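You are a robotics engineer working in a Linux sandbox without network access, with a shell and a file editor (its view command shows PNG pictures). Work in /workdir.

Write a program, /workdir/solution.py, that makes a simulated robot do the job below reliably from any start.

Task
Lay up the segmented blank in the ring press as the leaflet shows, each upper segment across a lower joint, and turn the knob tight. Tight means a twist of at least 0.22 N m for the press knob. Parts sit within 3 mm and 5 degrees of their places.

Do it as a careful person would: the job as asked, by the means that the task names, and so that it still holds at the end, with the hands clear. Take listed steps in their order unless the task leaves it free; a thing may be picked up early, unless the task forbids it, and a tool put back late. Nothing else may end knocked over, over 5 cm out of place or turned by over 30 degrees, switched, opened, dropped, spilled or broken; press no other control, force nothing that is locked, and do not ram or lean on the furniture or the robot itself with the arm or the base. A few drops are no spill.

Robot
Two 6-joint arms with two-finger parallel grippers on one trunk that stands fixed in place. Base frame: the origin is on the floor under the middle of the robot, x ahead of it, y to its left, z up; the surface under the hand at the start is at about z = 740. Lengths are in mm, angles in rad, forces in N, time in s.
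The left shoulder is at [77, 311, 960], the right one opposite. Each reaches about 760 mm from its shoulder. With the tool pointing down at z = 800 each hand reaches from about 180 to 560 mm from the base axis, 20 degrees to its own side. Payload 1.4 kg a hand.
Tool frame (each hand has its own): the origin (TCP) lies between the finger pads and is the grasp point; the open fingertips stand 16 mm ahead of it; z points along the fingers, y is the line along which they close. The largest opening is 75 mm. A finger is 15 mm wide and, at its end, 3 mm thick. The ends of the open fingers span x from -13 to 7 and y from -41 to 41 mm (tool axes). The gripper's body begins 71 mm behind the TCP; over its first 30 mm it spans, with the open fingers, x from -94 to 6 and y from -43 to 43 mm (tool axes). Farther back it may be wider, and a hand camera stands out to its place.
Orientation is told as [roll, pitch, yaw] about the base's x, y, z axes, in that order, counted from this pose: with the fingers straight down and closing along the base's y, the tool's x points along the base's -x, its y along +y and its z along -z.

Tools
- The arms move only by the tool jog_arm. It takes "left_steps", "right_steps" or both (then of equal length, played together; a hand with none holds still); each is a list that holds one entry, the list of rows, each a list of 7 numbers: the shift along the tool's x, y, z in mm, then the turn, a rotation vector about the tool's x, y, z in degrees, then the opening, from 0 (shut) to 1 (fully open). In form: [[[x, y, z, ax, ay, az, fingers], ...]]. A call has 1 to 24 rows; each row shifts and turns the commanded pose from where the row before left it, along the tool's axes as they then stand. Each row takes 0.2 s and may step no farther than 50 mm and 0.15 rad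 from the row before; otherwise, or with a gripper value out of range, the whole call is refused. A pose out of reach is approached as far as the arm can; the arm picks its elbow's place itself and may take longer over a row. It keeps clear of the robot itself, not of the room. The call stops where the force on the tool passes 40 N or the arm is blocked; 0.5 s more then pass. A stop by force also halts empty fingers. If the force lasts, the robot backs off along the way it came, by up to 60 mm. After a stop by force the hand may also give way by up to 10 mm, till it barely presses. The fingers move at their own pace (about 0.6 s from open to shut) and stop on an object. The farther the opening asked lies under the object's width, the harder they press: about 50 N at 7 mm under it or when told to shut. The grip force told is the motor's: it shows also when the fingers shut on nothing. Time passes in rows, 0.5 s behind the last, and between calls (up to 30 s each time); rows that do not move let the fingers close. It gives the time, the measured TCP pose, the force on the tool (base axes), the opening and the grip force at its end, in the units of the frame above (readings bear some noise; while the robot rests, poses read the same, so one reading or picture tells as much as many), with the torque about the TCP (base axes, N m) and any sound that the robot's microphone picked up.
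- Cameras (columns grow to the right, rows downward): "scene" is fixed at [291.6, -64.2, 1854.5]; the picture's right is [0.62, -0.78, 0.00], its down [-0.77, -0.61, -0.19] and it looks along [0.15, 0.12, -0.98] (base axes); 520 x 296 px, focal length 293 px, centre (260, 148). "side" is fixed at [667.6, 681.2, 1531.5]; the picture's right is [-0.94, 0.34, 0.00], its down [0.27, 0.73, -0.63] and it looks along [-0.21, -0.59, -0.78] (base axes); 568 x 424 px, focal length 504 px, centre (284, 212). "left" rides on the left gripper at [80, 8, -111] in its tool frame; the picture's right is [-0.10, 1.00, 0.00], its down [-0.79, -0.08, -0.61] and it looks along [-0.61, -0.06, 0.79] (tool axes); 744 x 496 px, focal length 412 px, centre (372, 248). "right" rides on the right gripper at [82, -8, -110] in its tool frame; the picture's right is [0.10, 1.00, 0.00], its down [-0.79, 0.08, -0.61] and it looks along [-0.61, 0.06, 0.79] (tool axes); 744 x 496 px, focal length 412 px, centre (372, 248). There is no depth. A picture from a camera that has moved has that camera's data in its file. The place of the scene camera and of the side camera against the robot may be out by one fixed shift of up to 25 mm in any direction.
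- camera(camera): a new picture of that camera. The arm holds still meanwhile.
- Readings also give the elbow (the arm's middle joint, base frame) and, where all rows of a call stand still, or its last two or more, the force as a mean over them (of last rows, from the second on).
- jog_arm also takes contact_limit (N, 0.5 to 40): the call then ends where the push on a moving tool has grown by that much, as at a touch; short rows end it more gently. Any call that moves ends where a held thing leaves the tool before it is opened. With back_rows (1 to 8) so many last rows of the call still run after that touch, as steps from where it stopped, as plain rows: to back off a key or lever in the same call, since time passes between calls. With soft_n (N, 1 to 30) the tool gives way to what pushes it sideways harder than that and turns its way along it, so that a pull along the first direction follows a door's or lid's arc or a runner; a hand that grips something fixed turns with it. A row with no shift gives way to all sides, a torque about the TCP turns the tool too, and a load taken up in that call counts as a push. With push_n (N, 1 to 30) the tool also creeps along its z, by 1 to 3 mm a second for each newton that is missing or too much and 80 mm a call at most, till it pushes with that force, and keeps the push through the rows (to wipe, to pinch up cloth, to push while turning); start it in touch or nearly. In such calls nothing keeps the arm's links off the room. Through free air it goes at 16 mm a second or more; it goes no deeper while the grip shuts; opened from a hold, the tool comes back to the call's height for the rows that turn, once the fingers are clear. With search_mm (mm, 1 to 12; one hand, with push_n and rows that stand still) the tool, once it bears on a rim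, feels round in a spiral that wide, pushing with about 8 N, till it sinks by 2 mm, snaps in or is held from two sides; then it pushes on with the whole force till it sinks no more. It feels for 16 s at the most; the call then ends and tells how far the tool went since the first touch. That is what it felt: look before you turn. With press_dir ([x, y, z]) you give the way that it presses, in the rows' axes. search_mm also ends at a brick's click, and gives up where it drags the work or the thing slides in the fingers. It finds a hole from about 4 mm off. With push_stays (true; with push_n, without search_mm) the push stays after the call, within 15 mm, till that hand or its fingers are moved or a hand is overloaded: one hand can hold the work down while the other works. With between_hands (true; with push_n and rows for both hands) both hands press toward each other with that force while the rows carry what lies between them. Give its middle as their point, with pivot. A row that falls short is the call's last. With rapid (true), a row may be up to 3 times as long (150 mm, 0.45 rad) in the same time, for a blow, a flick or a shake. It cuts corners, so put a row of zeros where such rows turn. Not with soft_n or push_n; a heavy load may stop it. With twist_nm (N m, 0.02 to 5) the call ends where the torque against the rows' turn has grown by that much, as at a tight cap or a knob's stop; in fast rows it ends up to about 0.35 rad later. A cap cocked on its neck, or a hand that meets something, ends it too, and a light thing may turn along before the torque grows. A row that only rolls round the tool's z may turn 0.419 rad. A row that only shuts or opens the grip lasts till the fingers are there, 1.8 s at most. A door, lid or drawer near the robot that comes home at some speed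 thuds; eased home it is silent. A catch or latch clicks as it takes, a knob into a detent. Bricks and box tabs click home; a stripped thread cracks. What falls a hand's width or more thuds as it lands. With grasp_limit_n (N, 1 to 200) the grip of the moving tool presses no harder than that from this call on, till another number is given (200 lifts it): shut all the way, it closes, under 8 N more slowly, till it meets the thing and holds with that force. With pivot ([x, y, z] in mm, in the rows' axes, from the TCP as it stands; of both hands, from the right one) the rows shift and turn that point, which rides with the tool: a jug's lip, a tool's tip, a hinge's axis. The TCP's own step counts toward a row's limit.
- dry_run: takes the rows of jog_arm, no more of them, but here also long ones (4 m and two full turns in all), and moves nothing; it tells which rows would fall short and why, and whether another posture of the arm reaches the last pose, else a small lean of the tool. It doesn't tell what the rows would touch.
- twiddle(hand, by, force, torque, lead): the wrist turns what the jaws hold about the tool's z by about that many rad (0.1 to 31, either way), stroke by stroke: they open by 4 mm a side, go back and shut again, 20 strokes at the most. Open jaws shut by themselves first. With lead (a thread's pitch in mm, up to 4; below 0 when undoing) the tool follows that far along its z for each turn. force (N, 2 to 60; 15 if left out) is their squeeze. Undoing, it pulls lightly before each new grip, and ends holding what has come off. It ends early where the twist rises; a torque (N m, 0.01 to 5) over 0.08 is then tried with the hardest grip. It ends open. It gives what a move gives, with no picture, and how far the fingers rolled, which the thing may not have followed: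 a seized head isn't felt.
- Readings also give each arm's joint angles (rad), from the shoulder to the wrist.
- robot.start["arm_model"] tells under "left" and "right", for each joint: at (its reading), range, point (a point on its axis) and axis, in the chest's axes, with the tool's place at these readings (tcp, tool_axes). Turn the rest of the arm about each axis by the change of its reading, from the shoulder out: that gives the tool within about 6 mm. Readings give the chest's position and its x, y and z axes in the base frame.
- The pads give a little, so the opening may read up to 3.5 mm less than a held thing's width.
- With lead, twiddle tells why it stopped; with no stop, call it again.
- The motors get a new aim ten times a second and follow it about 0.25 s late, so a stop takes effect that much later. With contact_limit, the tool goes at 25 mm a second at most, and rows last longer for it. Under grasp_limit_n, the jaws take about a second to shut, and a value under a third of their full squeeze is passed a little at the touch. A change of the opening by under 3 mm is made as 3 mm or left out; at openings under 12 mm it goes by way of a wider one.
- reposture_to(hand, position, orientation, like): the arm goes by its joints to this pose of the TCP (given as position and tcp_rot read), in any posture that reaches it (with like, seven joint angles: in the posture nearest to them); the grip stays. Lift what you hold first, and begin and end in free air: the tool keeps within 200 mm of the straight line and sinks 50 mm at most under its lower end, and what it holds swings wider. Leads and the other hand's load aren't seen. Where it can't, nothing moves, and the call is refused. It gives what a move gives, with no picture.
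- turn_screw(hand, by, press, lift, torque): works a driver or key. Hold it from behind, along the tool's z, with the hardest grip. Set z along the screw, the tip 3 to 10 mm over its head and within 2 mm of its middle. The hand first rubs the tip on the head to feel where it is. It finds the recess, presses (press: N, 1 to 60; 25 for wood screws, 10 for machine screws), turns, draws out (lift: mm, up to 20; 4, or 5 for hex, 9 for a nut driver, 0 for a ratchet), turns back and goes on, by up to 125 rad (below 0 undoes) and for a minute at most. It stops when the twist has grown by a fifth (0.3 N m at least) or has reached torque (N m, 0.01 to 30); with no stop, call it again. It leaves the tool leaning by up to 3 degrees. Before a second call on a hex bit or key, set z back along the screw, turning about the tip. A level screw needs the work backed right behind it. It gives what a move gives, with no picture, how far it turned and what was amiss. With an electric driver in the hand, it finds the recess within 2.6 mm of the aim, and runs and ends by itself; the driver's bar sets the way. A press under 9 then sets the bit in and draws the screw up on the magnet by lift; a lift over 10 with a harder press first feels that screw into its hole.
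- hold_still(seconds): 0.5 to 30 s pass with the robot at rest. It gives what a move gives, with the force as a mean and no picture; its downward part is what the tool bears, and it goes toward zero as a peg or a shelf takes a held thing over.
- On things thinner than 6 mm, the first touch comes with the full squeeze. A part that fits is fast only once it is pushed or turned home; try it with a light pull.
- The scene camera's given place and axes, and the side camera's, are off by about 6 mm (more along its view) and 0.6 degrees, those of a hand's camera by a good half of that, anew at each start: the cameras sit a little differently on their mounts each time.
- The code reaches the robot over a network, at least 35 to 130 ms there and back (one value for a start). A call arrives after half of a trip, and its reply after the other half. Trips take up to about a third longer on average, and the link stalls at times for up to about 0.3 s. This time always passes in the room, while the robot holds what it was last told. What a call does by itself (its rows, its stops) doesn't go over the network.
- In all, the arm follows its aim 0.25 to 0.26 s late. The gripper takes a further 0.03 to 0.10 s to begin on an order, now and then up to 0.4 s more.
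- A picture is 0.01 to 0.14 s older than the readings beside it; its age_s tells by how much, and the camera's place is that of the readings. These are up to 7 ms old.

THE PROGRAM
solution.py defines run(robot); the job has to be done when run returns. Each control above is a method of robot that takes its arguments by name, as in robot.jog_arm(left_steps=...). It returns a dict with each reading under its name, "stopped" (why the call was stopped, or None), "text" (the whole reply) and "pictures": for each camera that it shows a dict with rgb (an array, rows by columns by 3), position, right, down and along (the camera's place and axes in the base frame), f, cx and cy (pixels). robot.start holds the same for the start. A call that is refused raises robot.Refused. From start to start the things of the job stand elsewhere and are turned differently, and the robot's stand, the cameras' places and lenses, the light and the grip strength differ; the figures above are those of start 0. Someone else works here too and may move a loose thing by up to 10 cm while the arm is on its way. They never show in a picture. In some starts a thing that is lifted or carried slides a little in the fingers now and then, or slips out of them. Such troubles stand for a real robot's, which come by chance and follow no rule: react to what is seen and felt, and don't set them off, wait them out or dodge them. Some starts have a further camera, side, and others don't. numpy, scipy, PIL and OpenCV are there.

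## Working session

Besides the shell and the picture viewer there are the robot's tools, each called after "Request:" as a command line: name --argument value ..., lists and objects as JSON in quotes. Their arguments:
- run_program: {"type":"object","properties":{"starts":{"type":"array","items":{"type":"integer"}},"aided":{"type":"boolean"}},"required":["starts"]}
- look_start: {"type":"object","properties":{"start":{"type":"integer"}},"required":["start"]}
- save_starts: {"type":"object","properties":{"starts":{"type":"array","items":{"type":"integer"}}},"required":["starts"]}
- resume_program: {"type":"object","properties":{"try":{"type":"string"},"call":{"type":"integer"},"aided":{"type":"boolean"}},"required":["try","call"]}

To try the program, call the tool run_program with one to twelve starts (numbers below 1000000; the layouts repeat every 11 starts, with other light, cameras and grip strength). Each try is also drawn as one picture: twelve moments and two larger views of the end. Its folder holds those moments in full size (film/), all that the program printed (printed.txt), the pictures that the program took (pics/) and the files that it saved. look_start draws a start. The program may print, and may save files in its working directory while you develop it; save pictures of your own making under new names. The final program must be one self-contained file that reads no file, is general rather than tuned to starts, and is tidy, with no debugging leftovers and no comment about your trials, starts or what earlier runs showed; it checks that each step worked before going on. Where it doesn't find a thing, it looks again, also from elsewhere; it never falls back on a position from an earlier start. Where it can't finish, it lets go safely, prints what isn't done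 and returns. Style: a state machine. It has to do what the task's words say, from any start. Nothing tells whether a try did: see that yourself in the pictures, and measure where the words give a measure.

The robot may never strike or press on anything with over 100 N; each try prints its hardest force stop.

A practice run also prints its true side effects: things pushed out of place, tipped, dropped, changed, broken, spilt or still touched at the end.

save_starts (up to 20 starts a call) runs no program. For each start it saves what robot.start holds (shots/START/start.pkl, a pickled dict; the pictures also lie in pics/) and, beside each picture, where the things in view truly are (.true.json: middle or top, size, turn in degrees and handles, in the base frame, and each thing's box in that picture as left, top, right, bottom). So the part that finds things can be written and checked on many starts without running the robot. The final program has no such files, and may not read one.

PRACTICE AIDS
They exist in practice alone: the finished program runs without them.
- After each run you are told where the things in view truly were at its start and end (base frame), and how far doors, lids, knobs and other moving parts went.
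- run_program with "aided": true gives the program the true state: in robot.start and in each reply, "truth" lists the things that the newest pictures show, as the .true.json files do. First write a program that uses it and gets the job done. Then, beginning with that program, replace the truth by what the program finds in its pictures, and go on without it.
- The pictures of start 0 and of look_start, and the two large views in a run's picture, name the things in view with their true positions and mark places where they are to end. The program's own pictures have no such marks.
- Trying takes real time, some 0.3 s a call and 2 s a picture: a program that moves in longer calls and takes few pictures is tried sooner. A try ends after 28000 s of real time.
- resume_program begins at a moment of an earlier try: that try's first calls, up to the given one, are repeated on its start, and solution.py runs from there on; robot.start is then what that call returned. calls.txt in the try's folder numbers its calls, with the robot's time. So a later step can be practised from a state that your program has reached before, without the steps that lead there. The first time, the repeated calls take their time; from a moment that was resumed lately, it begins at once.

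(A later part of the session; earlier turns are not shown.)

```bash
cd /workdir && cat src/choose.py src/plan.py
```

```text
# --------------------------------------------------------------------------- choosing how to do a step

def best_checked(scores, check, most=400):
    """The index of the best score, and that score, once each is multiplied by its costly check."""
    best = (None, 0.0)
    for i in np.argsort(-scores, axis=None)[:most]:
        if scores.flat[i] <= best[1]:
            break
        index = np.unravel_index(i, scores.shape)
        best = max(best, (index, scores.flat[i] * check(*index)), key=lambda entry: entry[1])
    return best


class Transfer:
    """A thing to be taken by an arm with one of its grasps, and either its seat or its stance on the table."""

    def __init__(self, thing, arm=None, grasp=None, seat=None, T=None):
        self.thing, self.arm, self.grasp, self.seat, self.T = thing, arm, grasp, seat, T
        self.grasps, self.in_stance = thing.grasps, thing.in_stance


class Planner:
    """Finds arms, grasps and places that are within reach and clear of everything."""
    LEAST = 0.22

    def __init__(self, scene):
        self.scene, self.arms = scene, scene.arms
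        self.random = np.random.default_rng(0)

    def whim(self, thing, shape):
        """Factors for scores that bring other ways to the fore once a thing has given trouble."""
        return 1 - min(0.15 * thing.failures, 0.6) * self.random.random(shape)

    def press_room(self, arm, press, layers=4):
        """The room around the press and its lowest layers, were it to stand at that pose."""
        scene = self.scene
        around = [(PRESS.solids, press, 0)] + [(t.shape.solids, press @ t.seat.T, 0) for t in scene.laid if t.seat.layer < layers]
        return Room(scene, arm, [scene.press, *(t for t in scene.things if norm(t.p - press[:3, 3]) < 125 or t.seat)], around)

    def seat_ratings(self, arm, seat, press):
        """For each grasp, how well the arm lays a part with it, the press standing at that pose."""
        room, grasps = self.press_room(arm, press), seat.kind.grasps
        if seat.kind.shape is not SEGMENT:
            rating = np.minimum(room.rate(press @ seat.T, grasps), room.reach(press @ seat.near(up=seat.travel) @ grasps.T))
            return np.tile(rating.reshape(-1, len(TILTS)).max(0), len(rating) // len(TILTS))
        tools = press @ np.array([seat.near(out=out, up=3) for out in (6, 0)])[:, None] @ grasps.T
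        rating = np.minimum(room.rate(press @ seat.near(up=3), grasps), room.reach(tools[0]))
        rating[(grasps.width != WIDE) & bool(seat.layer)] = 0.0
        for g in np.flatnonzero(rating):
            rating[g] = min(rating[g], *(room.space(T, grasps.width[g]) for T in tools[:1 + seat.layer, g]))
        return rating

    def ways_to_lay(self, seats, press):
        """The ratings by arm, seat and grasp; for the upper ring, which needs a fine hand, only the better ones count."""
        ratings = np.array([[self.seat_ratings(arm, seat, press) for seat in seats] for arm in self.arms])
        return ratings * (ratings >= 0.72 * ratings.max((0, 2), keepdims=True)) if seats[0].layer == 1 else ratings

    def direct(self, things, seats):
        """The easiest transfer of one of the things straight to one of the seats, or None."""
        grasps = seats[0].kind.grasps
        puts = self.ways_to_lay(seats, self.scene.press.T)
        picks = np.array([[Room(self.scene, arm).rate(t.stance, grasps) for t in things] for arm in self.arms])
        both = np.minimum(puts[:, None], picks[:, :, None])
        merits = np.array([grasps.merit * self.whim(t, len(grasps.T)) / (1 + t.failures) for t in things])
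        scores = np.where(both > self.LEAST, both * merits[:, None], 0.0)
        a, t, s, g = np.unravel_index(scores.argmax(), scores.shape)
        return Transfer(things[t], self.arms[a], g, seat=seats[s]) if scores.any() else None

    def best_turn(self, arm, seat):
        """The turn (degrees) of a round part about the rod with which the arm that holds it works best."""
        turns = np.arange(0, 360, 5)
        room, press = Room(self.scene, arm), self.scene.press.T
        tools = np.array([press @ turned(seat.near(up=up), turns) @ inv(arm.in_hand) for up in (0, seat.travel + LIFT)])
        scores = arm.ease(arm.kin.inverse(tools)).min(0) - 0.1 * np.abs(arm.kin.inverse(tools[0])[:, 4]) / DEG
        index, _ = best_checked(np.nan_to_num(scores), lambda n: room.space(tools[0, n], arm.width + SPARE))
        if index is None:
            raise Trouble(f"the {seat.kind.name} is held in a way that does not reach the rod")
        return turns[index]

    def swing(self, arm, G, highest):
        """The range of turns (degrees, clockwise) for a stroke at the knob with the tool at G in its frame, and its ease."""
        seat, turns = LEAFLET[-1][0], np.arange(0, 360, 5)
        tools = np.array([self.scene.press.T @ turned(seat.near(up=up), turns) @ G for up in (0, highest)])
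        ease = arm.ease(arm.kin.inverse(tools)).min(0)
        ease[self.press_room(arm, self.scene.press.T, 3).clearance(tools[0], KNOB_OPENING) < 2] = 0.0
        for length in (120, 90, 60, 40):
            worst = np.min([np.roll(ease, k) for k in range(length // 5 + 1)], 0)
            if worst.max() > 10:
                return turns[worst.argmax()], length, worst.max()
        return 0, 0, 0.0

    def knob_stroke(self):
        """The arm, the tool's pose in the knob's frame, and the start and length of the best stroke."""
        strokes = [(arm, G, *self.swing(arm, G, LIFT)) for arm in self.arms for G in KNOB_GRASPS.T[:len(TILTS)]]
        return max(strokes, key=lambda s: s[3] + min(s[4], 22) - tilt_of(s[1]) / DEG / 4)[:4]

    def prop(self, arm, G, start, length):
        """A pose in which the other hand's shut fingers rest on the plate, clear of the arm's strokes; or None."""
        scene, helper, plate = self.scene, self.scene.other(arm), self.scene.the(TOP_PLATE)
        knob = scene.press.T @ LEAFLET[-1][0].T
        strokes = [body for turn in np.linspace(start + 12, start - length, 6) for up in (0, LIFT)
                   for body in whole_hand(arm.side, lifted(turned(knob, turn), up) @ G, KNOB_OPENING)]
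        room = Room(scene, helper, [plate], strokes)
        line = math.degrees(math.atan2(*(scene.press.p - helper.kin.base)[1::-1]))
        hands = np.array([tool_pose((0, 0, 0), line - helper.side * turn, tilt, spin) for turn in (0, 20, 40)
                          for tilt in (35, 45, 55) for spin in (0, -45, 45, -90, 90)])
        tips = apply(hands, [(x, y, 16.5) for x in (-6.5, 6.5) for y in (-3, 3)])
        lowest = tips[np.arange(len(hands)), tips[..., 2].argmin(1)]
        tools = (shift(plate.p + circle(54, 18, PLATE_THICK)[:, None] - lowest) @ hands).reshape(-1, 4, 4)
        index, _ = best_checked(room.reach(tools), lambda n: np.clip(
            room.clearance(np.array([lifted(tools[n], up) for up in (14, 50)]), 0.0).min() / 18, 0, 1), 800)
        return index and tools[index[0]]

    def free_spots(self, thing, press):
        """Flat places with room for the thing and for fingers around it."""
        scene, radius = self.scene, thing.shape.radius
        spots = np.mgrid[300:650:22, -350:351:28, 0:1].reshape(3, -1).T + [0, scene.home[1, 3], 0]
        free = scene.on_mat(spots, radius + 6)
        if thing.kind.material != "pale":
            free |= ~scene.on_mat(spots, -radius - 14)
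        keep_off = [(T[:3, 3], 125) for T in (scene.press.T, press)]
        for centre, room in keep_off + [(t.p, t.shape.radius + 12) for t in scene.loose if t is not thing]:
            free &= norm((spots - centre)[:, :2]) > radius + room
        return spots[free] + np.outer(scene.ground(spots[free]), UP)

    @staticmethod
    def put_manner(transfer, way):
        """The stance in which a thing is put on the ground, level or rolled either way, and its pose once it is let go."""
        def grounded(T, own):
            return lifted(T, -apply(T @ own, transfer.thing.shape.corners)[:, 2].min())

        rest = pose(about(0, way * 90 * DEG)) @ transfer.in_stance
        rest = rest @ pose(about(1, math.pi * (rest[2, 2] < -0.8)))
        return grounded(pose(about(0, way * 57 * DEG)), transfer.in_stance), grounded(rest, np.eye(4))

    def staging(self, thing, seats, press, begun=None):
        """A transfer of the thing to a free spot from where it gets to one of the seats, or None.

        With a transfer that is begun, its arm and grasp are kept.
        """
        scene, transfer = self.scene, begun or Transfer(thing)
        grasps, flat = transfer.grasps, thing.kind.grasps
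        places = pose(about(2, np.arange(0, 360, 15) * DEG)[:, None], self.free_spots(thing, press)).reshape(-1, 4, 4)
        manners = [self.put_manner(transfer, way) for way in ((0, 1, -1) if grasps is EDGEWISE_GRASPS else (0,))]
        poses, rests = (np.concatenate([places @ manner[i] for manner in manners]) for i in (0, 1))
        rooms = [Room(scene, arm, [thing], [(FULL_PRESS, press, 0)]) for arm in self.arms]
        firsts, onward = [], []
        for room in rooms:
            if begun is None:
                picks = Room(scene, room.arm).rate(thing.stance, grasps) * grasps.merit * self.whim(thing, len(grasps.T))
                firsts += [(room, g, picks[g]) for g in np.argsort(-picks)[:4] if picks[g] > 0.08]
            elif begun.arm is room.arm:
                firsts += [(room, begun.grasp, 1.0)]
        if not firsts or not len(poses):
            return None
        for room, puts in zip(rooms, self.ways_to_lay(seats, press).max(1) * flat.merit):
            onward += [(room, g, np.minimum(room.reach(rests @ flat.T[g]), puts[g])) for g in np.argsort(-puts)[:10]]
        onward_ratings = np.array([step[2] for step in onward]) * (rests[:, 2, 2] > 0.8)
        nearness = 1 - norm(poses[:, :3, 3] - thing.p) / 2500 - norm(poses[:, :3, 3] - press[:3, 3]) / 2500
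        scores = np.array([room.reach(poses @ grasps.T[g]) * rating for room, g, rating in firsts]) * nearness
        scores *= (0.03 + 0.1 * (rests[:, 2, 2] > 0.8) + onward_ratings.max(0)) * self.whim(thing, len(poses))

        def check(i, n):
            room, g, _ = firsts[i]
            space = room.space(poses[n] @ grasps.T[g], grasps.width[g] + (SPARE if poses[n, 2, 2] > 0.8 else TIPPING_SPARE - 2))
            room, g, ratings = onward[onward_ratings[:, n].argmax()]
            return min(space, room.space(rests[n] @ flat.T[g], flat.opening[g])) if ratings[n] and space else space

        index, _ = best_checked(scores, check)
        if index is None:
            return None
        room, transfer.grasp, _ = firsts[index[0]]
        transfer.arm, transfer.seat, transfer.T = room.arm, None, poses[index[1]]
        return transfer

    def handiness(self, thing, pull=(0, 0, 0)):
        """How well the thing, shifted by the pull, could be taken once the press is full."""
        grasps, best = thing.grasps, 0.0
        tools = shift(pull) @ thing.stance @ grasps.T
        for arm in self.arms:
            room = Room(self.scene, arm, [thing], [(FULL_PRESS, self.scene.press.T, 0)])
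            best = max(best, best_checked(room.reach(tools), lambda g: room.space(tools[g], grasps.opening[g]))[1])
        return best

    def press_ease(self, poses):
        """For each pose of the press, how easily (degrees from the joints' limits) the hardest open seat is reached."""
        scene, grasps = self.scene, SEGMENT_GRASPS
        worst = np.full(len(poses), 30.0)
        for seat in scene.open_seats(sum(LEAFLET[:5], [])):
            best = np.full(len(poses), -30.0)
            for arm in self.arms:
                room = Room(scene, arm, scene.things)
                tools = seat.near(out=4, up=3) @ grasps.T
                usable = (grasps.width == WIDE) | (seat is LEAFLET[0][0])
                usable[usable] = [room.space(scene.press.T @ tools[g], grasps.opening[g]) > 0.6 for g in np.flatnonzero(usable)]
                eases = [arm.ease(arm.kin.inverse(lifted(poses[:, None] @ tools[usable], up))) for up in (0, LIFT)]
                best = np.maximum(best, np.minimum(*eases).max(1, initial=-30.0))
            worst = np.minimum(worst, best)
        return worst

    def working_pose(self):
        """Where the press should stand: with every seat in easy reach, and not far from where it is."""
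        scene = self.scene
        steps = np.concatenate([circle(length, 24, 0) for length in (30, 45, 60, 72, 85, 100, 130, 170)])
        turns = np.array([0, -7, 7, -14, 14])
        poses = pose(about(2, yaw_of(scene.given) + turns * DEG)[:, None], scene.press.p + steps).reshape(-1, 4, 4)
        effort = np.repeat(np.abs(turns), len(steps)) / 3.5 + np.tile(norm(steps), len(turns)) / 12
        fit = scene.on_mat(poses[:, :3, 3], 62)
        poses, effort = poses[fit], effort[fit]
        ease = np.minimum(*(self.press_ease(turned(poses, turn)) for turn in (-3, 3)))
        return poses[(np.minimum(ease, 22) - effort - [0.7 * len(self.blockers(T)) for T in poses]).argmax()]

    def blockers(self, goal):
        """The loose things in the way of the press to the goal."""
        path = np.linspace(self.scene.press.p[:2], goal[:2, 3], 5)
        gaps = [norm(apply(t.T, t.shape.corners)[:, None, :2] - path).min(0) for t in self.scene.loose]
        return [t for t, gap in zip(self.scene.loose, gaps) if gap.min() < min(106, gap[0] - 1)]

    def rod_grasp(self, goal):
        """The transfer with which the press is best drawn to the goal, or None."""
        scene, grasps = self.scene, ROD_GRASPS
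        rooms = [Room(scene, arm) for arm in self.arms]
        ahead = [Room(scene, arm, [scene.press, *scene.laid]) for arm in self.arms]
        scores = np.array([np.minimum(room.reach(scene.press.T @ grasps.T), room.reach(goal @ grasps.T)) for room in rooms])
        index, _ = best_checked(scores * grasps.merit * self.whim(scene.press, scores.shape), lambda a, g: min(
            rooms[a].space(scene.press.T @ grasps.T[g], 30.0), ahead[a].space(goal @ grasps.T[g], 30.0)))
        return index and Transfer(scene.press, self.arms[index[0]], index[1], T=goal)

    def pulls(self, thing):
        """Shifts that would make the thing handier, with their gains."""
        scene = self.scene
        pulls = np.concatenate([circle(length, 16, 0) for length in (30, 50, 75)])
        farness = np.min([norm((thing.p + pulls - arm.kin.base)[:, :2]) for arm in self.arms], 0)
        gains = np.array([self.handiness(thing, pull) for pull in pulls])
        gains += 0.4 * np.clip((farness.max() - farness) / 150, 0, 1) ** 2 + 0.02
        gains *= np.where(scene.on_mat(thing.p + pulls, 12) == scene.on_mat(thing.p), 1.0, 0.4)
        room, outline = Room(scene, self.arms[0], [thing]), at_height(apply(thing.T, thing.shape.dots), MAT_Z + 8)
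        for i, pull in enumerate(pulls):
            gaps = room.gaps(outline + np.linspace(0.2 * pull, 1.1 * pull, 6)[:, None])
            gains[i] *= np.clip(gaps.min() / 5, 0.05, 1) * (1 - norm(pull) / 300) * scene.on_table(thing.p + 1.3 * pull)
        return pulls, gains * self.whim(thing, len(gains))

    def rake(self, thing):
        """An arm, a pose of its shut fingers behind the thing's top and their stroke from there; or None."""
        scene, dots = self.scene, apply(thing.T, thing.shape.dots)
        top = dots[dots[:, 2] > dots[:, 2].max() - 12]
        level, middle = top[:, 2].max(), apply(thing.T, thing.shape.middle * UP)
        manners = np.array(list(itertools.product((0, -20, 20, -40, 40), (0, 20, 35, 45, 52, 58, 63),
                                                  (0, -45, 45, -90, 90, -105, 105))))
        backs = np.array([4, 9, 15, 22])
        pulls, gains = self.pulls(thing)
        best = (0.0,)
        for arm in self.arms:
            line = math.degrees(math.atan2(*(middle - arm.kin.base)[1::-1]))
            hands = np.array([tool_pose((0, 0, 0), line + turn, tilt, spin) for turn, tilt, spin in manners])
            lowest = apply(hands, [(x, y, 16) for x in (-6.5, 6.5) for y in (-3, 3)])[..., 2].min(1)
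            touch = apply(hands, [(0, 0, 16)])[:, 0]
            touch = touch - hands[:, :3, 2] * np.maximum((touch[:, 2] - lowest - 7) / hands[:, 2, 2], 0)[:, None]
            hands = shift(np.c_[middle[:2] - touch[:, :2], level - 11 - lowest]) @ hands
            with_it, without = Room(scene, arm), Room(scene, arm, [thing])
            for i in np.argsort(-gains)[:10]:
                way = unit(pulls[i])
                behind = ((middle - top) @ way).max()
                starts = shift(-np.outer(behind + 3 + backs, way))[:, None] @ hands
                ends = shift(pulls[i] - (behind + 5) * way) @ hands
                scores = np.minimum(with_it.reach(starts), without.reach(ends)) * (1 - manners[:, 1] / 250) * gains[i]
                scores *= (1 - backs[:, None] / 100) * self.whim(thing, scores.shape)
                index, score = best_checked(np.where(scores > best[0], scores, 0.0), lambda b, n: min(
                    with_it.space(starts[b, n], 0.0, 4.0), without.space(ends[n], 0.0, 4.0),
                    without.space((starts[b, n] + ends[n]) / 2, 0.0, 4.0)), 250)
                if score > best[0]:
                    best = (score, arm, starts[index], (ends[index[1]] - starts[index])[:3, 3])
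        return best[1:] or None


# --------------------------------------------------------------------------- free room and ways through it

# Furniture: the robot's own bench in the base frame; mat, leaflet stand, boards and cloth around the press's home.
BENCH = box((-150, 190), (-430, 430), (700, 895))
SURROUNDINGS = [box((-MAT_HALF[0], MAT_HALF[0]), (-MAT_HALF[1], MAT_HALF[1]), (-30, 0)),
                Solid([(x, y, z) for y in (-340, 340) for x, z in ((182, -9), (380, 270), (380, -9))]),
                box((-60, 300), (462, 700), (-30, 16)), box((-60, 300), (-700, -462), (-30, 16)),
                box((-290, -60), (-700, -490), (-30, 45))]


def hand_dots(side):
    """Points over the hand with the fingers shut, the room each needs, and the way each moves as they open."""
    parts = [(s, 13.0, 5.0, 0) for s in PALM] + [(s, 13.0, 3.0, 0) for s in CAMERA[side]]
    for way, (tip, root) in FINGERS.items():
        parts += [(tip, 4.5, 0.0, way), (root, 8.0, 1.5, way)]
    dots = [s.surface(spacing) for s, spacing, _, _ in parts]
    room, ways = (np.concatenate([np.full(len(d), part[i]) for d, part in zip(dots, parts)]) for i in (2, 3))
    return np.concatenate(dots), room, np.outer(ways, (0, 0.5, 0))


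HAND_DOTS = {side: hand_dots(side) for side in (1, -1)}
FAR, LIFT = 28.0, 32.0


class Room:
    """The obstacles as they stand, for asking how near a hand comes to them."""

    def __init__(self, scene, arm, left_out=(), added=()):
        self.arm = arm
        bodies = scene.bodies(arm.held, *left_out) + list(added) + [([BENCH], np.eye(4), 0)]
        bodies += [([s], scene.home, 0) for s in SURROUNDINGS]
        self.solids = [(s, inv(T)) for solids, T, _ in bodies for s in solids]
        corners = [apply(T, s.corners) for solids, T, _ in bodies for s in solids]
        self.low = np.array([c.min(0) for c in corners]) - FAR
        self.high = np.array([c.max(0) for c in corners]) + FAR

    def gaps(self, pts):
        """The distance of each point from the nearest obstacle, up to FAR."""
        flat = pts.reshape(-1, 3)
        out = np.minimum(flat[:, 2] - TABLE_Z, FAR)
        x, y, z = flat.T.copy()
        for i in np.flatnonzero(((self.low < flat.max(0)) & (self.high > flat.min(0))).all(1)):
            (solid, back), low, high = self.solids[i], self.low[i], self.high[i]
            near = np.flatnonzero((z < high[2]) & (y > low[1]) & (y < high[1]) & (x > low[0]) & (x < high[0]))
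            if len(near):
                out[near] = np.minimum(out[near], solid.distance(apply(back, flat[near])))
        return out.reshape(pts.shape[:-1])

    def clearance(self, T, width, load=None):
        """The room to spare around the hand, and the points it carries, at each pose of a stack."""
        dots, room, ways = HAND_DOTS[self.arm.side]
        dots = dots + ways * width
        if load is not None:
            dots, room = np.r_[dots, load], np.r_[room, np.zeros(len(load))]
        return np.concatenate([(self.gaps(apply(T[i:i + 100], dots)) - room).min(-1) for i in range(0, len(T), 100)])

    def reach(self, T):
        """How well the arm reaches the poses and the air above them: 0 for not at all, 1 for easily."""
        ease = np.minimum(*(self.arm.ease(self.arm.kin.inverse(lifted(T, height))) for height in (0, LIFT)))
        return np.clip((ease - 3) / 17, 0, 1)

    def space(self, T, opening, enough=2.2):
        """How freely the open hand comes down to the pose: 0 for not at all, 1 for easily."""
        return np.clip(self.clearance(np.array([lifted(T, height) for height in (0, LIFT / 2, LIFT)]), opening).min() / enough, 0, 1)

    def rate(self, T, grasps):
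        """For each grasp, how well it takes a thing at the pose."""
        tools = T @ grasps.T
        rating = self.reach(tools)
        for i in np.flatnonzero(rating):
            rating[i] = min(rating[i], self.space(tools[i], grasps.opening[i]))
        return rating

    def raised(self, q, height):
        """The joints for the same pose higher up, and drawn in where it would be out of reach."""
        kin = self.arm.kin
        inward = -np.array([math.cos(q[0]), math.sin(q[0]), 0.0])
        qs = kin.inverse(shift(height * UP + np.outer(np.arange(0, 90, 6), inward)) @ kin.forward(q))
        fit = self.arm.ease(qs) > min(self.arm.ease(q), 6.0) - 1.0
        return qs[fit.argmax()] if fit.any() else q - [0, height / 500, 0, 0, 0, 0]

    def way(self, goal, width, load=None):
        """Joint waypoints to the goal: the lowest way that keeps well clear of everything."""
        kin, start = self.arm.kin, self.arm.q
        heights = kin.forward(np.array([start, goal]))[:, 2, 3]
        spare = self.clearance(kin.forward(np.array([start, goal])), width, load)
        best = (-math.inf,)
        for level in (0, *(heights.min() + np.array([15, 30, 50, 75, 105, 140, 190]))):
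            lifts = np.maximum(level - heights, 0)
            knots = np.array([start, self.raised(start, lifts[0]), self.raised(goal, lifts[1]), goal])
            counts = (4, int(np.abs(knots[2] - knots[1]).max() / (1.5 * DEG)) + 2, 4)
            T = kin.forward(np.concatenate([np.linspace(a, b, k) for a, b, k in zip(knots, knots[1:], counts)]))
            away, clearance = norm(T[:, None, :3, 3] - T[[0, -1], :3, 3]), self.clearance(T, width, load)
            needed = np.minimum((spare - 1.5 + 0.1 * away).min(1), 12.0)
            wanted = np.minimum((spare - 1.5 + 0.5 * away).min(1), 20.0)
            safety, comfort = (clearance - needed).min(), (clearance - wanted)[4:-4].min()
            best = max(best, (2 * min(safety, 0) + min(comfort, 0), safety, knots[1:]), key=lambda entry: entry[0])
            if best[0] >= 0:
                break
        if best[1] < -6:
            raise Trouble(f"no free way for the {self.arm.name} arm")
        return best[2]

    def way_out(self, width):
        """Joint waypoints straight up to where the fingers may open or shut."""
        for height in range(int(LIFT), 130, 10):
            qs = np.array([self.raised(self.arm.q, h) for h in (height / 3, height)])
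            if self.clearance(self.arm.kin.forward(qs[1:]), 0.0)[0] > 9 and self.clearance(self.arm.kin.forward(qs[1:]), width)[0] > 5:
                break
        return qs

    def viewpoint(self, spot, distance, turn, steepest, spin, opening):
        """Joints with which the camera looks down on the spot from that far, or None; turn is off the arm's line."""
        arm = self.arm
        heading = math.degrees(math.atan2(*(spot - arm.kin.base)[1::-1])) + turn
        R = np.array([tool_pose((0, 0, 0), heading, slant - 27, spin) for slant in range(steepest, 76, 5)])
        aim = arm.mount[:3, 3] + distance * (arm.mount[:3, :3] @ unit((0, -0.12 if opening else -0.19, 1)))
        T = shift(spot) @ R @ shift(-aim)
        qs = arm.kin.inverse(T)
        fit = (arm.ease(qs) > 9) & (self.clearance(T, max(arm.width, opening)) > 14)
        return qs[fit.argmax()] if fit.any() else None
```

```bash
cd /workdir && cat tmp/harness.py && cat tmp/lm.py && cat tmp/lm15.py && cat tmp/rp.py && cat src/colour.py
```

```text
# ---- dev harness
import pickle, os, time
np.set_printoptions(precision=1, suppress=True, linewidth=200)
class Rec:
    def __init__(s, robot): s.r = robot; s.start = robot.start; s.Refused = robot.Refused; s.n = 0; s.t = robot.start['time']; s.truth = None; s.reply = robot.start
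    def __getattr__(s, name):
        def call(**kw):
            s.n += 1; r = getattr(s.r, name)(**kw); s.t = r.get('time', s.t); s.truth = r.get('truth', s.truth)
            if name != 'camera': s.reply = r
            return r
        return call
SEATS = [None] + sum(LEAFLET, [])
REC = None; VERB = 1; OUT = None; NPIC = [0]
def LOG(tag, *a):
    if len(a) == 3 and isinstance(a[0], View):
        view, thing, fit = a
        if getattr(view, 'im', None) is None: view.im = np.ascontiguousarray(cv2.resize(view.smooth[:, :, ::-1].astype(np.uint8), None, fx=1.5, fy=1.5)); view.k = REC.n
        o = Outline(view, thing.shape, fit.T, [] if tag == 'held' else REC.W.scene.bodies(thing), 5.0)
        for p in (o.seen_at(fit.T)[0] if len(o) else []): cv2.circle(view.im, tuple(int(((x + .5) * 1.5 - .5) * 16) for x in p), 12, (0, 255, 0) if tag != 'press' else (255, 0, 255), -1, cv2.LINE_AA, 4)
        cv2.imwrite(f'v{view.k:04d}.jpg', view.im[::-1, ::-1])
        d = difference(thing.T, fit.T); d[3:] /= DEG
        txt = f'{tag} q{fit.quality:.2f} s{fit.seen:.2f} d{d}'
    else:
        txt = tag + ' ' + ' '.join(str(np.r_[x[:3], x[3:] / DEG]) if isinstance(x, np.ndarray) and x.shape == (6,) else '%.2f' % x if isinstance(x, float) else str(x) for x in a)
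    line = f'[{REC.n} {REC.t:.0f}s] {txt}'
    open('log.txt', 'a').write(line + '\n')
    if tag in PRINTED: print(line)
def save(W, J=None):
    S = W.scene
    arms = [{k: v for k, v in a.__dict__.items() if k not in ('robot', 'kin', 'told', 'held')} | dict(held=S.things.index(a.held) if a.held else None) for a in S.arms]
    extra = {k: v for k, v in S.__dict__.items() if isinstance(v, (np.ndarray, float, int))}
    pickle.dump(dict(arms=arms, press=S.press.T, extra=extra, things=[(t.kind.name, t.T, t.trust, SEATS.index(t.seat)) for t in S.things], job=J and dict(inspected=[k.name for k in J.inspected], searches=J.searches, spot=J.spot, pf=S.press.failures, f=[t.failures for t in S.things]), busy=[S.arms.index(a) for a in W.busy], n=REC.n, start=REC.first), open(f'state{REC.n}.pkl', 'wb'))
    LOG('saved', REC.n)
def begin(robot, resume=None):
    global REC
    REC = Rec(robot); REC.first = {k: v for k, v in robot.start.items()}
    if resume:
        D = pickle.load(open(resume, 'rb')); REC.start = REC.first = D['start']; REC.n = D['n']
    REC.W = W = Worker(REC); S = W.scene
    if resume:
        kinds = {k.name: k for k in PARTS}; S.press = Thing(RING_PRESS, D['press']); S.__dict__.update(D['extra'])
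        for k, T, trust, st in D['things']: S.things.append(Thing(kinds[k], T, trust)); S.things[-1].seat = SEATS[st]
        for a, d in zip(S.arms, D['arms']):
            a.__dict__.update(d); a.set_errors(a.errors); a.held = None if d['held'] is None else S.things[d['held']]
        W.busy = [S.arms[i] for i in D['busy']]; W.saved = D.get('job')
    return W
LIMIT = [2500, 12]
def STOP(J):
    if REC.t > LIMIT[0] or open('log.txt').read().count('TROUBLE') > LIMIT[1]: print('dev limit'); return True
    return False
PRINTED = ('TROUBLE', 'REFUSED', 'LOST')
def PROBE(*a): pass
def job_of(W):
    J = Job(W); d = getattr(W, 'saved', None)
    if d:
        J.inspected = {k for k in PARTS if k.name in d['inspected']}; J.searches = d['searches']; J.spot = d['spot']; W.scene.press.failures = d['pf']
        for t, f in zip(W.scene.things, d['f']): t.failures = f
    return J
RESUME = None
def run(robot):
    W = begin(robot, RESUME); J = job_of(W)
    if RESUME: return J.run(J.choose)
    for a in W.scene.arms: a.mount = find_mount(a, robot.start['pictures'][a.name]).T
    J.run(J.calibrate)
_tap = Arm.tap
def tap_logged(a, steps, learn=True):
    q, T = a.q, a.T; _tap(a, steps, learn)
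    open('taps.txt', 'a').write(' '.join('%.3f' % x for x in [REC.n, a.side, learn, a.held is not None, *(q / DEG), *(steps / DEG), *((a.q - q) / DEG), *(a.T - T)[:3, 3]]) + '\n')
Arm.tap = tap_logged
# logic mock: ideal robot, perception stubbed, offline scene
import sys;sys.path.insert(0,'/workdir/tmp')
import mock,runpy,os,pickle,time,numpy as np
def go(n,tail):
    os.makedirs(f'/tmp/mock/start{n}',exist_ok=True);os.chdir(f'/tmp/mock/start{n}');open('log.txt','w')
    g={};exec(compile(open('/workdir/solution.py').read(),'solution.py','exec'),g);m=mock.Mock(n)
    Fit=g['Fit'];g['search']=lambda v,s,gs,*a,**k:Fit(gs[0],.9,1.);g['refine']=lambda v,s,T,*a,**k:Fit(T,.9,1.);g['find_mount']=lambda a,p:Fit(a.mount)
    L0=g['LOG'];g['LOG']=lambda t,*a:None if a and isinstance(a[0],g['View']) else L0(t,*a)
    g['save']=lambda *a:None;g['LIMIT'][0]=3000
    def cal(W):
        S=W.scene;off,P=pickle.load(open(f'/workdir/tmp/off{n}.pkl','rb'));S.press=g['Thing'](g['RING_PRESS'],P);S.given=S.home=P;K={k.name:k for k in g['PARTS']}
        S.things=[g['Thing'](K[k],T,t) for k,T,t in pickle.load(open(f'/workdir/tmp/scene{n}.pkl','rb'))];return True
    g['Mover'].calibrate=cal;g['Scene'].take_stock=lambda s,v,thorough=False:None
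    lo=g['Mover'].look_over
    def look_over(W,spot,forget=0,vary=0):
        lo(W,spot,0,vary)
        for t in W.scene.loose:
            if np.linalg.norm((t.p-spot)[:2])<30 and 0.5<abs(t.T[2,2])<.95:
                R=t.T[:3,:3]@g['about'](1,np.pi*(t.T[2,2]<0));t.T=g['pose'](g['about'](2,g['yaw_of'](R)),(*t.p[:2],760))
    g['Mover'].look_over=look_over
    grip=g['Arm'].grip;want=[0]
    def gr(a,o):
        grip(a,o)
        if o==0 and want[0]: a.fake=want[0];want[0]=0
        elif o>0: a.fake=None
        if getattr(a,'fake',None): a.width=a.fake
    rd=g['Arm'].read
    def read(a,r):
        rd(a,r)
        if getattr(a,'fake',None): a.width=a.fake
    g['Arm'].grip=gr;g['Arm'].read=read
    down=g['Handler'].reach_down
    def rdn(W,arm,thing,G,opening): down(W,arm,thing,G,opening);want[0]=8 if thing is W.scene.press else opening-17
    g['Handler'].reach_down=rdn
    fl=g['Worker'].fit_laid;g['Worker'].fit_laid=lambda W,v,t:(Fit(W.scene.press.T@t.seat.T,.9,1),np.zeros(6),True)
    tk=g['Worker'].turn_knob;cnt=[0]
    def turn(W,arm,deg,drift,step):
        cnt[0]+=1;stop=cnt[0]>19;tk(W,arm,5 if stop else deg,drift,step);want[0]=36;return stop
    g['Worker'].turn_knob=turn
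    ss=g['Worker'].sight_over_plate
    def sop(W,arm,reach=6):
        v=ss(W,arm,reach)
        if arm.held is not None and cnt[0]: arm.held.T=W.scene.press.T@g['LEAFLET'][-1][0].near(up=8)
        return v
    g['Worker'].sight_over_plate=sop
    t0=time.time();g['run'](m);print('mock',n,'t %.0f calls %d pics %d cpu %.0f'%(m.t,m.calls,m.pics,time.time()-t0))
for n in sys.argv[1:]: go(int(n),None)
import sys;sys.path.insert(0,'/workdir/tmp')
import mock,os,pickle,numpy as np
os.makedirs('/tmp/mock/x',exist_ok=True);os.chdir('/tmp/mock/x');open('log.txt','w')
g={};exec(compile(open('/workdir/solution.py').read(),'solution.py','exec'),g);m=mock.Mock(6)
Fit=g['Fit'];g['search']=lambda v,s,gs,*a,**k:Fit(gs[0],.9,1.);g['refine']=lambda v,s,T,*a,**k:Fit(T,.9,1.);g['find_mount']=lambda a,p:Fit(a.mount)
L0=g['LOG'];g['LOG']=lambda t,*a:None if a and isinstance(a[0],g['View']) else L0(t,*a)
grip=g['Arm'].grip
def gr(a,o,**k):
    grip(a,o,**k)
    if o==0: a.width=35.5
g['Arm'].grip=gr
line=g['Arm'].line
g['Arm'].line=lambda a,T,step=10.: None if step==3 else line(a,T,step)
tk=g['Worker'].turn_knob;N=[0]
def turn_knob(W,a,deg,drift,step,**k):
    N[0]+=deg
    if N[0]>1850: return True
    r=tk(W,a,deg,drift,step,**k);a.width=36.5;return r
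g['Worker'].turn_knob=turn_knob;g['Arm'].bear_down=lambda a,f:None
if sys.argv[1]=='15':
    D=pickle.load(open('/workdir/runs/021_start28/state678.pkl','rb'));m.start=D['start'];m.start=dict(m.start,time=5)
    for h,d in zip(('left','right'),D['arms']): m.T[h]=d['command'];m.M[h]=d['told_mount']
else:
    def cal(W):
        n=6;S=W.scene;off,P=pickle.load(open(f'/workdir/tmp/off{n}.pkl','rb'));S.press=g['Thing'](g['RING_PRESS'],P);S.given=S.home=P;K={k.name:k for k in g['PARTS']}
        S.things=[g['Thing'](K[k],T,t) for k,T,t in pickle.load(open(f'/workdir/tmp/scene{n}.pkl','rb'))];return True
    g['Mover'].calibrate=cal;g['Scene'].take_stock=lambda s,v,thorough=False:None
g['run'](m);print(m.calls,m.pics,m.t)
import sys;sys.path.insert(0,'/workdir/tmp')
from dev import *
use('kin','vis','shapes','arm','colour','grasp','scene','plan','choose','skills','job')
exec(open('/workdir/tmp/harness.py').read())
def LOG(*a): pass
class R0:
    Refused=Exception
    def __init__(s,st): s.start=st
def state(run,k):
    f=f'/workdir/runs/{run}/state{k}.pkl';return begin(R0(pickle.load(open(f,'rb'))['start']),f)
def states(run): return sorted(int(os.path.basename(f)[5:-4]) for f in glob.glob(f'/workdir/runs/{run}/state*.pkl'))
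def view_of(W,run,k,width=0.0):
    name,f=callpics(run)[k];pic=load_pic(f);S=W.scene;a=S.arms[name=='right'];o=S.other(a)
    a.joints=a.told.inverse(camera_pose(pic)@inv(a.told_mount));a.width=width
    o.joints=o.kin.inverse(tool_pose((290,470*o.side,950),35*o.side,10))
    return S.view(a,pic)
def nm(t): return '%s(%d,%d)'%(t.kind.name[:3],*t.p[:2])
def draw(im,view,things,sc=1,col=(0,255,0)):
    for t in things:
        o=Outline(view,t.shape,t.T,[],4.0)
        if len(o): dots(im,o.seen_at(t.T)[0],sc,col)
    return im


# --------------------------------------------------------------------------- things from colours

class Colours:
    """Which pixels of a view have the colour of each material."""
    TABLE_TONE = np.array([0.095, 0.03, 0.68])

    def __init__(self, view, on_mat, on_table):
        logs = np.log(cv2.GaussianBlur(view.smooth, (0, 0), 0.8) + 4)
        tones = np.dstack([logs[..., 0] - logs[..., 1], logs[..., 1] - logs[..., 2], logs[..., 1]])
        grid = np.mgrid[420:720:15, -460:620:15, MAT_Z:MAT_Z + 1].reshape(3, -1).T
        grid = grid[on_mat(grid, 15) & view.sees(grid)]
        if len(grid) > 30:
            mat = view.sample(tones, view.project(grid))
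            mat = np.median(mat[mat[:, 2] <= np.percentile(mat[:, 2], 60)], axis=0)
        else:
            mat = np.median(tones[~view.mask(view.blockers, 6)], axis=0) - self.TABLE_TONE
        red, yellow, _ = np.moveaxis(tones - mat - self.TABLE_TONE, -1, 0)
        light = tones[..., 2] - mat[2]
        coarse = np.dstack(np.meshgrid(*(np.arange(1.5, n, 4) for n in view.size)))
        over_mat, over_table = (cv2.resize(m.astype(np.uint8), tuple(view.size.tolist())) > 0 for m in (
            on_mat(view.on_plane(coarse, MAT_Z), 4), on_table(view.on_plane(coarse, MAT_Z + 26))))
        padauk = red - 0.5 * yellow > 0.42
        walnut = (red > 0.15) & (red - 0.8 * yellow > 0.04) & ~padauk
        pale = ((yellow - 0.5 * red > 0.035) & (light > -0.3) & (red > -0.055)) | (over_mat & (light > 0.35))
        black = (light < -0.4) & (red < 0.12) & (red > -0.2)
        self.view, self.free = view, over_table & ~view.mask(view.blockers, 6)
        self.creaminess = light - 2 * (red + yellow)
        self.masks = {"walnut": walnut, "padauk": padauk, "pale": pale & ~walnut & ~padauk, "black": black}

    def plain(self, region):
        """The pixels of a region of tan wood that are not as creamy as maple."""
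        usual = np.median(self.creaminess[region]) if region.any() else 0.0
        return region & (self.creaminess < usual + 0.27)

    def patches(self, material, open_pixels, radii):
        """The middles, on the table, of patches of the material whose inner circle has a radius in the range (mm)."""
        mask = cv2.medianBlur((self.masks[material] & open_pixels).astype(np.uint8), 5)
        depth = cv2.distanceTransform(mask, cv2.DIST_L2, 5)
        v, u = np.nonzero((depth > 4) & (depth == cv2.dilate(depth, np.ones((21, 21), np.uint8))))
        spots = []
        for radius, uv in sorted(zip(depth[v, u].tolist(), np.c_[u, v].tolist()), reverse=True):
            spot = self.view.on_plane(uv, MAT_Z + 12)
            radius /= self.view.scale_at(spot)
            if radii[0] < radius < radii[1] and norm(spot - self.view.eye) < 600:
                if all(norm(spot - other) > 2 * radii[0] for other in spots):
                    spots.append(spot)
        return spots

    def shares(self, material, open_pixels, body):
        """How much of the body's picture, and of the fringe around it, has the colour of the material."""
        covered = self.view.mask([body])
        fringe = self.view.mask([body], 9) & ~self.view.mask([body], 3)
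        return [(m & open_pixels & self.masks[material]).sum() / ((m & open_pixels).sum() + 10) for m in (covered, fringe)]

    def matches(self, material, open_pixels, shape, guesses):
        """The guesses, each slid to where its silhouette best covers the material, the best first."""
        view, middle = self.view, apply(guesses[0], shape.middle)
        scale = min(1.0, 22 / (shape.radius * view.scale_at(middle)))
        warp = np.c_[np.eye(2) * scale, 50 - view.project(middle) * scale]
        votes = np.where(open_pixels, np.where(self.masks[material], 1.0, -1.0), -0.2).astype(np.float32)
        votes = cv2.warpAffine(votes, warp, (101, 101), borderValue=-0.2)
        ranked = []
        for T in guesses:
            stamp = view.silhouette(shape.solids, T, (61, 61), view.project(middle) - 30 / scale, scale)
            _, score, _, at = cv2.minMaxLoc(cv2.matchTemplate(votes, stamp.astype(np.float32), cv2.TM_CCORR))
            ranked.append((score, view.slid(shape, T, (np.array(at) - 20) / scale)))
        return [T for _, T in sorted(ranked, key=lambda entry: -entry[0])]
```

```bash
cd /workdir && for s in 22 23 24 25 26 27 28 29 30 31 32; do echo "== $s: $(tail -1 runs/021_start$s/log.txt | cut -c1-40)"; grep -E "TROUBLE|UNSEATED|LOST" runs/021_start$s/log.txt | cut -c1-105 | head -16; done
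```

```text
== 22: [662 1255s] TROUBLE the maple segment is
[54 123s] TROUBLE the maple segment is not where it was
[127 276s] TROUBLE the maple segment is out of reach
[147 328s] TROUBLE the maple segment is not where it was
[154 348s] TROUBLE the maple segment on the press cannot be grasped
[172 404s] TROUBLE the maple segment is not where it was
[183 435s] TROUBLE the maple segment is not where it was
[210 510s] TROUBLE the maple segment is not where it was
[216 527s] TROUBLE the maple segment on the press cannot be grasped
[229 564s] TROUBLE the maple segment is out of reach
[620 1136s] TROUBLE the maple segment is not where it was
[635 1177s] TROUBLE the maple segment on the press cannot be grasped
[641 1195s] TROUBLE the maple segment is not where it was
[662 1255s] TROUBLE the maple segment is not where it was
== 23: [1198 2051s] PROBE end [  -0.4   -1.4   
[674 1128s] UNSEATED 9 [-3.1  1.4 -0.  -0.   0.   1.5]
[741 1204s] UNSEATED 10 [-1.3  2.7 -0.1  0.   0.1  1.4]
[741 1204s] UNSEATED 13 [-2.9  2.5 -0.6  0.6  0.3  1.1]
== 24: [1756 2665s] refit q0.10 s0.60 d[-4.6  6
[647 1010s] UNSEATED 14 [ 1.   4.4  5.5 -1.8  4.2 -1.1]
[647 1010s] UNSEATED 13 [-1.2 -3.   1.7 -1.5 -1.2 -0.6]
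[724 1113s] UNSEATED 16 [-1.2 -2.6  3.6  0.1  0.2 -0.2]
[724 1113s] UNSEATED 11 [ 0.2  2.8 -0.1 -0.1  0.   0.7]
[772 1187s] TROUBLE the padauk segment is not where it was
[839 1291s] UNSEATED 10 [-1.9  2.1 -0.1 -0.2  0.1  0.4]
[839 1291s] UNSEATED 9 [-1.3  2.5  0.1  0.1 -0.   0.5]
[839 1291s] UNSEATED 14 [ 0.2  4.   4.6 -1.7  1.4 -0.3]
[839 1291s] UNSEATED 13 [-1.5  3.5 -1.  -0.4 -0.   0.1]
[975 1472s] UNSEATED 13 [-0.1  3.4 -2.7 -0.8  0.2  0. ]
[1007 1522s] UNSEATED 13 [ 0.3  2.6 -1.1 -0.1 -0.4  0.6]
[1046 1576s] UNSEATED 9 [ 0.2  2.8  0.1  0.1  0.  -0.2]
[1087 1634s] UNSEATED 13 [-1.8 -2.5  1.4 -1.9 -0.  -0.8]
[1135 1706s] TROUBLE the plate is not in the hand as it should be
[1153 1739s] UNSEATED 13 [-1.   4.  -2.8 -0.8  0.5 -0.6]
[1188 1787s] UNSEATED 10 [-0.9  2.8 -0.2 -0.1  0.1 -0.6]
== 25: [1145 1916s] TIGHT False
[533 843s] TROUBLE the padauk segment is not where it was
[621 960s] TROUBLE the padauk segment is not where it was
[846 1333s] TROUBLE the knob does not take the thread
[864 1367s] TROUBLE the knob is not where it was
== 26: [1126 2062s] saved 1126
[361 626s] TROUBLE the maple segment is not where it was
[604 971s] TROUBLE the left arm stopped: stopped in row 3 (left hand): the held thing left the tool; the 
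[621 996s] TROUBLE the fingers missed the padauk segment
[669 1072s] TROUBLE the left arm stopped: stopped in row 3 (left hand): the held thing left the tool; the
[684 1112s] TROUBLE the padauk segment is not where it was
[688 1123s] TROUBLE the padauk segment on the press cannot be grasped
[690 1128s] TROUBLE the padauk segment on the press cannot be grasped
[703 1160s] TROUBLE the padauk segment on the press cannot be grasped
[757 1297s] TROUBLE the padauk segment is not where it was
[940 1728s] TROUBLE the left arm stopped: stopped in row 3 (left hand): the held thing left the tool; the
== 27: [755 1232s] saved 755
[178 305s] TROUBLE the walnut segment is not where it was
[191 339s] TROUBLE the walnut segment is not where it was
[589 930s] TROUBLE the right arm stopped: stopped in row 3 (right hand): the held thing left the tool; th
== 28: [961 1638s] TIGHT False
[73 150s] TROUBLE the walnut segment is not where it was
== 29: [895 1574s] TROUBLE the press is not to 
[209 399s] TROUBLE the walnut segment is not where it was
[765 1257s] TROUBLE the left arm does not reach that far
[767 1265s] TROUBLE the left arm stopped: stopped in row 21 (left hand): the force on the tool passed its
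[772 1275s] TROUBLE the left arm stopped: stopped in row 10 (left hand): the force on the tool passed its
[774 1280s] TROUBLE the left arm stopped: stopped in row 7 (left hand): the force on the tool passed its 
[776 1286s] TROUBLE the left arm stopped: stopped in row 15 (left hand): the arm was blocked; the command
[783 1299s] TROUBLE the knob is not where it was
[805 1353s] TROUBLE the press is not to be seen
[823 1398s] TROUBLE the press is not to be seen
[840 1437s] TROUBLE the press is not to be seen
[858 1482s] TROUBLE the press is not to be seen
[876 1526s] TROUBLE the press is not to be seen
[895 1574s] TROUBLE the press is not to be seen
== 30: [1058 2036s] TROUBLE the fingers missed 
[151 294s] TROUBLE the padauk segment is not where it was
[193 393s] TROUBLE the padauk segment is not where it was
[202 412s] TROUBLE the padauk segment is not where it was
[212 434s] TROUBLE the padauk segment is not where it was
[568 987s] TROUBLE the right arm stopped: stopped in row 3 (right hand): the held thing left the tool; th
[599 1063s] UNSEATED 11 [ 0.4 -2.1 -0.1  0.   0.   4.9]
[637 1124s] TROUBLE the padauk segment is not where it was
[702 1256s] TROUBLE the right arm stopped: stopped in row 3 (right hand): the held thing left the tool; t
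[747 1356s] TROUBLE the fingers missed the padauk segment
[833 1527s] TROUBLE the right arm stopped: stopped in row 3 (right hand): the held thing left the tool; t
[880 1633s] TROUBLE the fingers missed the padauk segment
[965 1823s] TROUBLE the padauk segment is not where it was
[1011 1934s] TROUBLE the padauk segment is not where it was
[1058 2036s] TROUBLE the fingers missed the padauk segment
== 31: [959 1669s] TROUBLE the padauk segment o
[200 379s] TROUBLE the fingers missed the walnut segment
[254 472s] TROUBLE the fingers missed the walnut segment
[384 679s] TROUBLE the fingers missed the maple segment
[532 903s] TROUBLE the right arm stopped: stopped in row 3 (right hand): the held thing left the tool; th
[554 952s] UNSEATED 10 [ 2.2  1.1 -0.  -0.  -0.  -0. ]
[606 1032s] TROUBLE the right arm stopped: stopped in row 3 (right hand): the held thing left the tool; t
[663 1130s] TROUBLE the left arm stopped: stopped in row 3 (left hand): the held thing left the tool; the
[701 1208s] UNSEATED 9 [ 3.3  0.4  0.   0.  -0.   0.1]
[760 1286s] TROUBLE the right arm stopped: stopped in row 3 (right hand): the held thing left the tool; t
[824 1406s] TROUBLE the right arm stopped: stopped in row 3 (right hand): the held thing left the tool; t
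[925 1583s] TROUBLE the left arm stopped: stopped in row 3 (left hand): the held thing left the tool; the
[942 1630s] TROUBLE the padauk segment on the press cannot be grasped
[946 1639s] TROUBLE the padauk segment on the press cannot be grasped
[953 1654s] TROUBLE the fingers missed the padauk segment
[959 1669s] TROUBLE the padauk segment on the press cannot be grasped
== 32: [1208 1946s] held q0.70 s0.75 d[-2.   0.
[192 374s] TROUBLE the walnut segment is not where it was
[779 1236s] UNSEATED 11 [-1.3  2.9 -0.1 -0.1  0.   0.6]
[779 1236s] UNSEATED 9 [ 0.7  3.8  0.   0.   0.  -0.9]
[779 1236s] UNSEATED 13 [-1.6 -2.5  2.7 -2.2 -2.1 -1.2]
[878 1362s] UNSEATED 15 [-1.4  2.2 -0.  -0.1  0.  -0.1]
[1044 1648s] TROUBLE the knob does not take the thread
[1052 1661s] TROUBLE the knob is not where it was
[1178 1879s] TROUBLE the left arm does not reach that far
[1183 1889s] TROUBLE the left arm stopped: stopped in row 10 (left hand): the force on the tool passed it
[1185 1895s] TROUBLE the left arm stopped: stopped in row 16 (left hand): the force on the tool passed it
[1187 1901s] TROUBLE the left arm stopped: stopped in row 16 (left hand): the force on the tool passed it
[1189 1905s] TROUBLE the left arm stopped: stopped in row 7 (left hand): the force on the tool passed its
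[1191 1913s] TROUBLE the left arm stopped: stopped in row 22 (left hand): the force on the tool passed it
[1193 1920s] TROUBLE the left arm stopped: stopped in row 19 (left hand): the force on the tool passed it
[1197 1926s] TROUBLE the knob is not in the hand as it should be
[1202 1935s] TROUBLE the left arm stopped: stopped in row 11 (left hand): the force on the tool passed it
```

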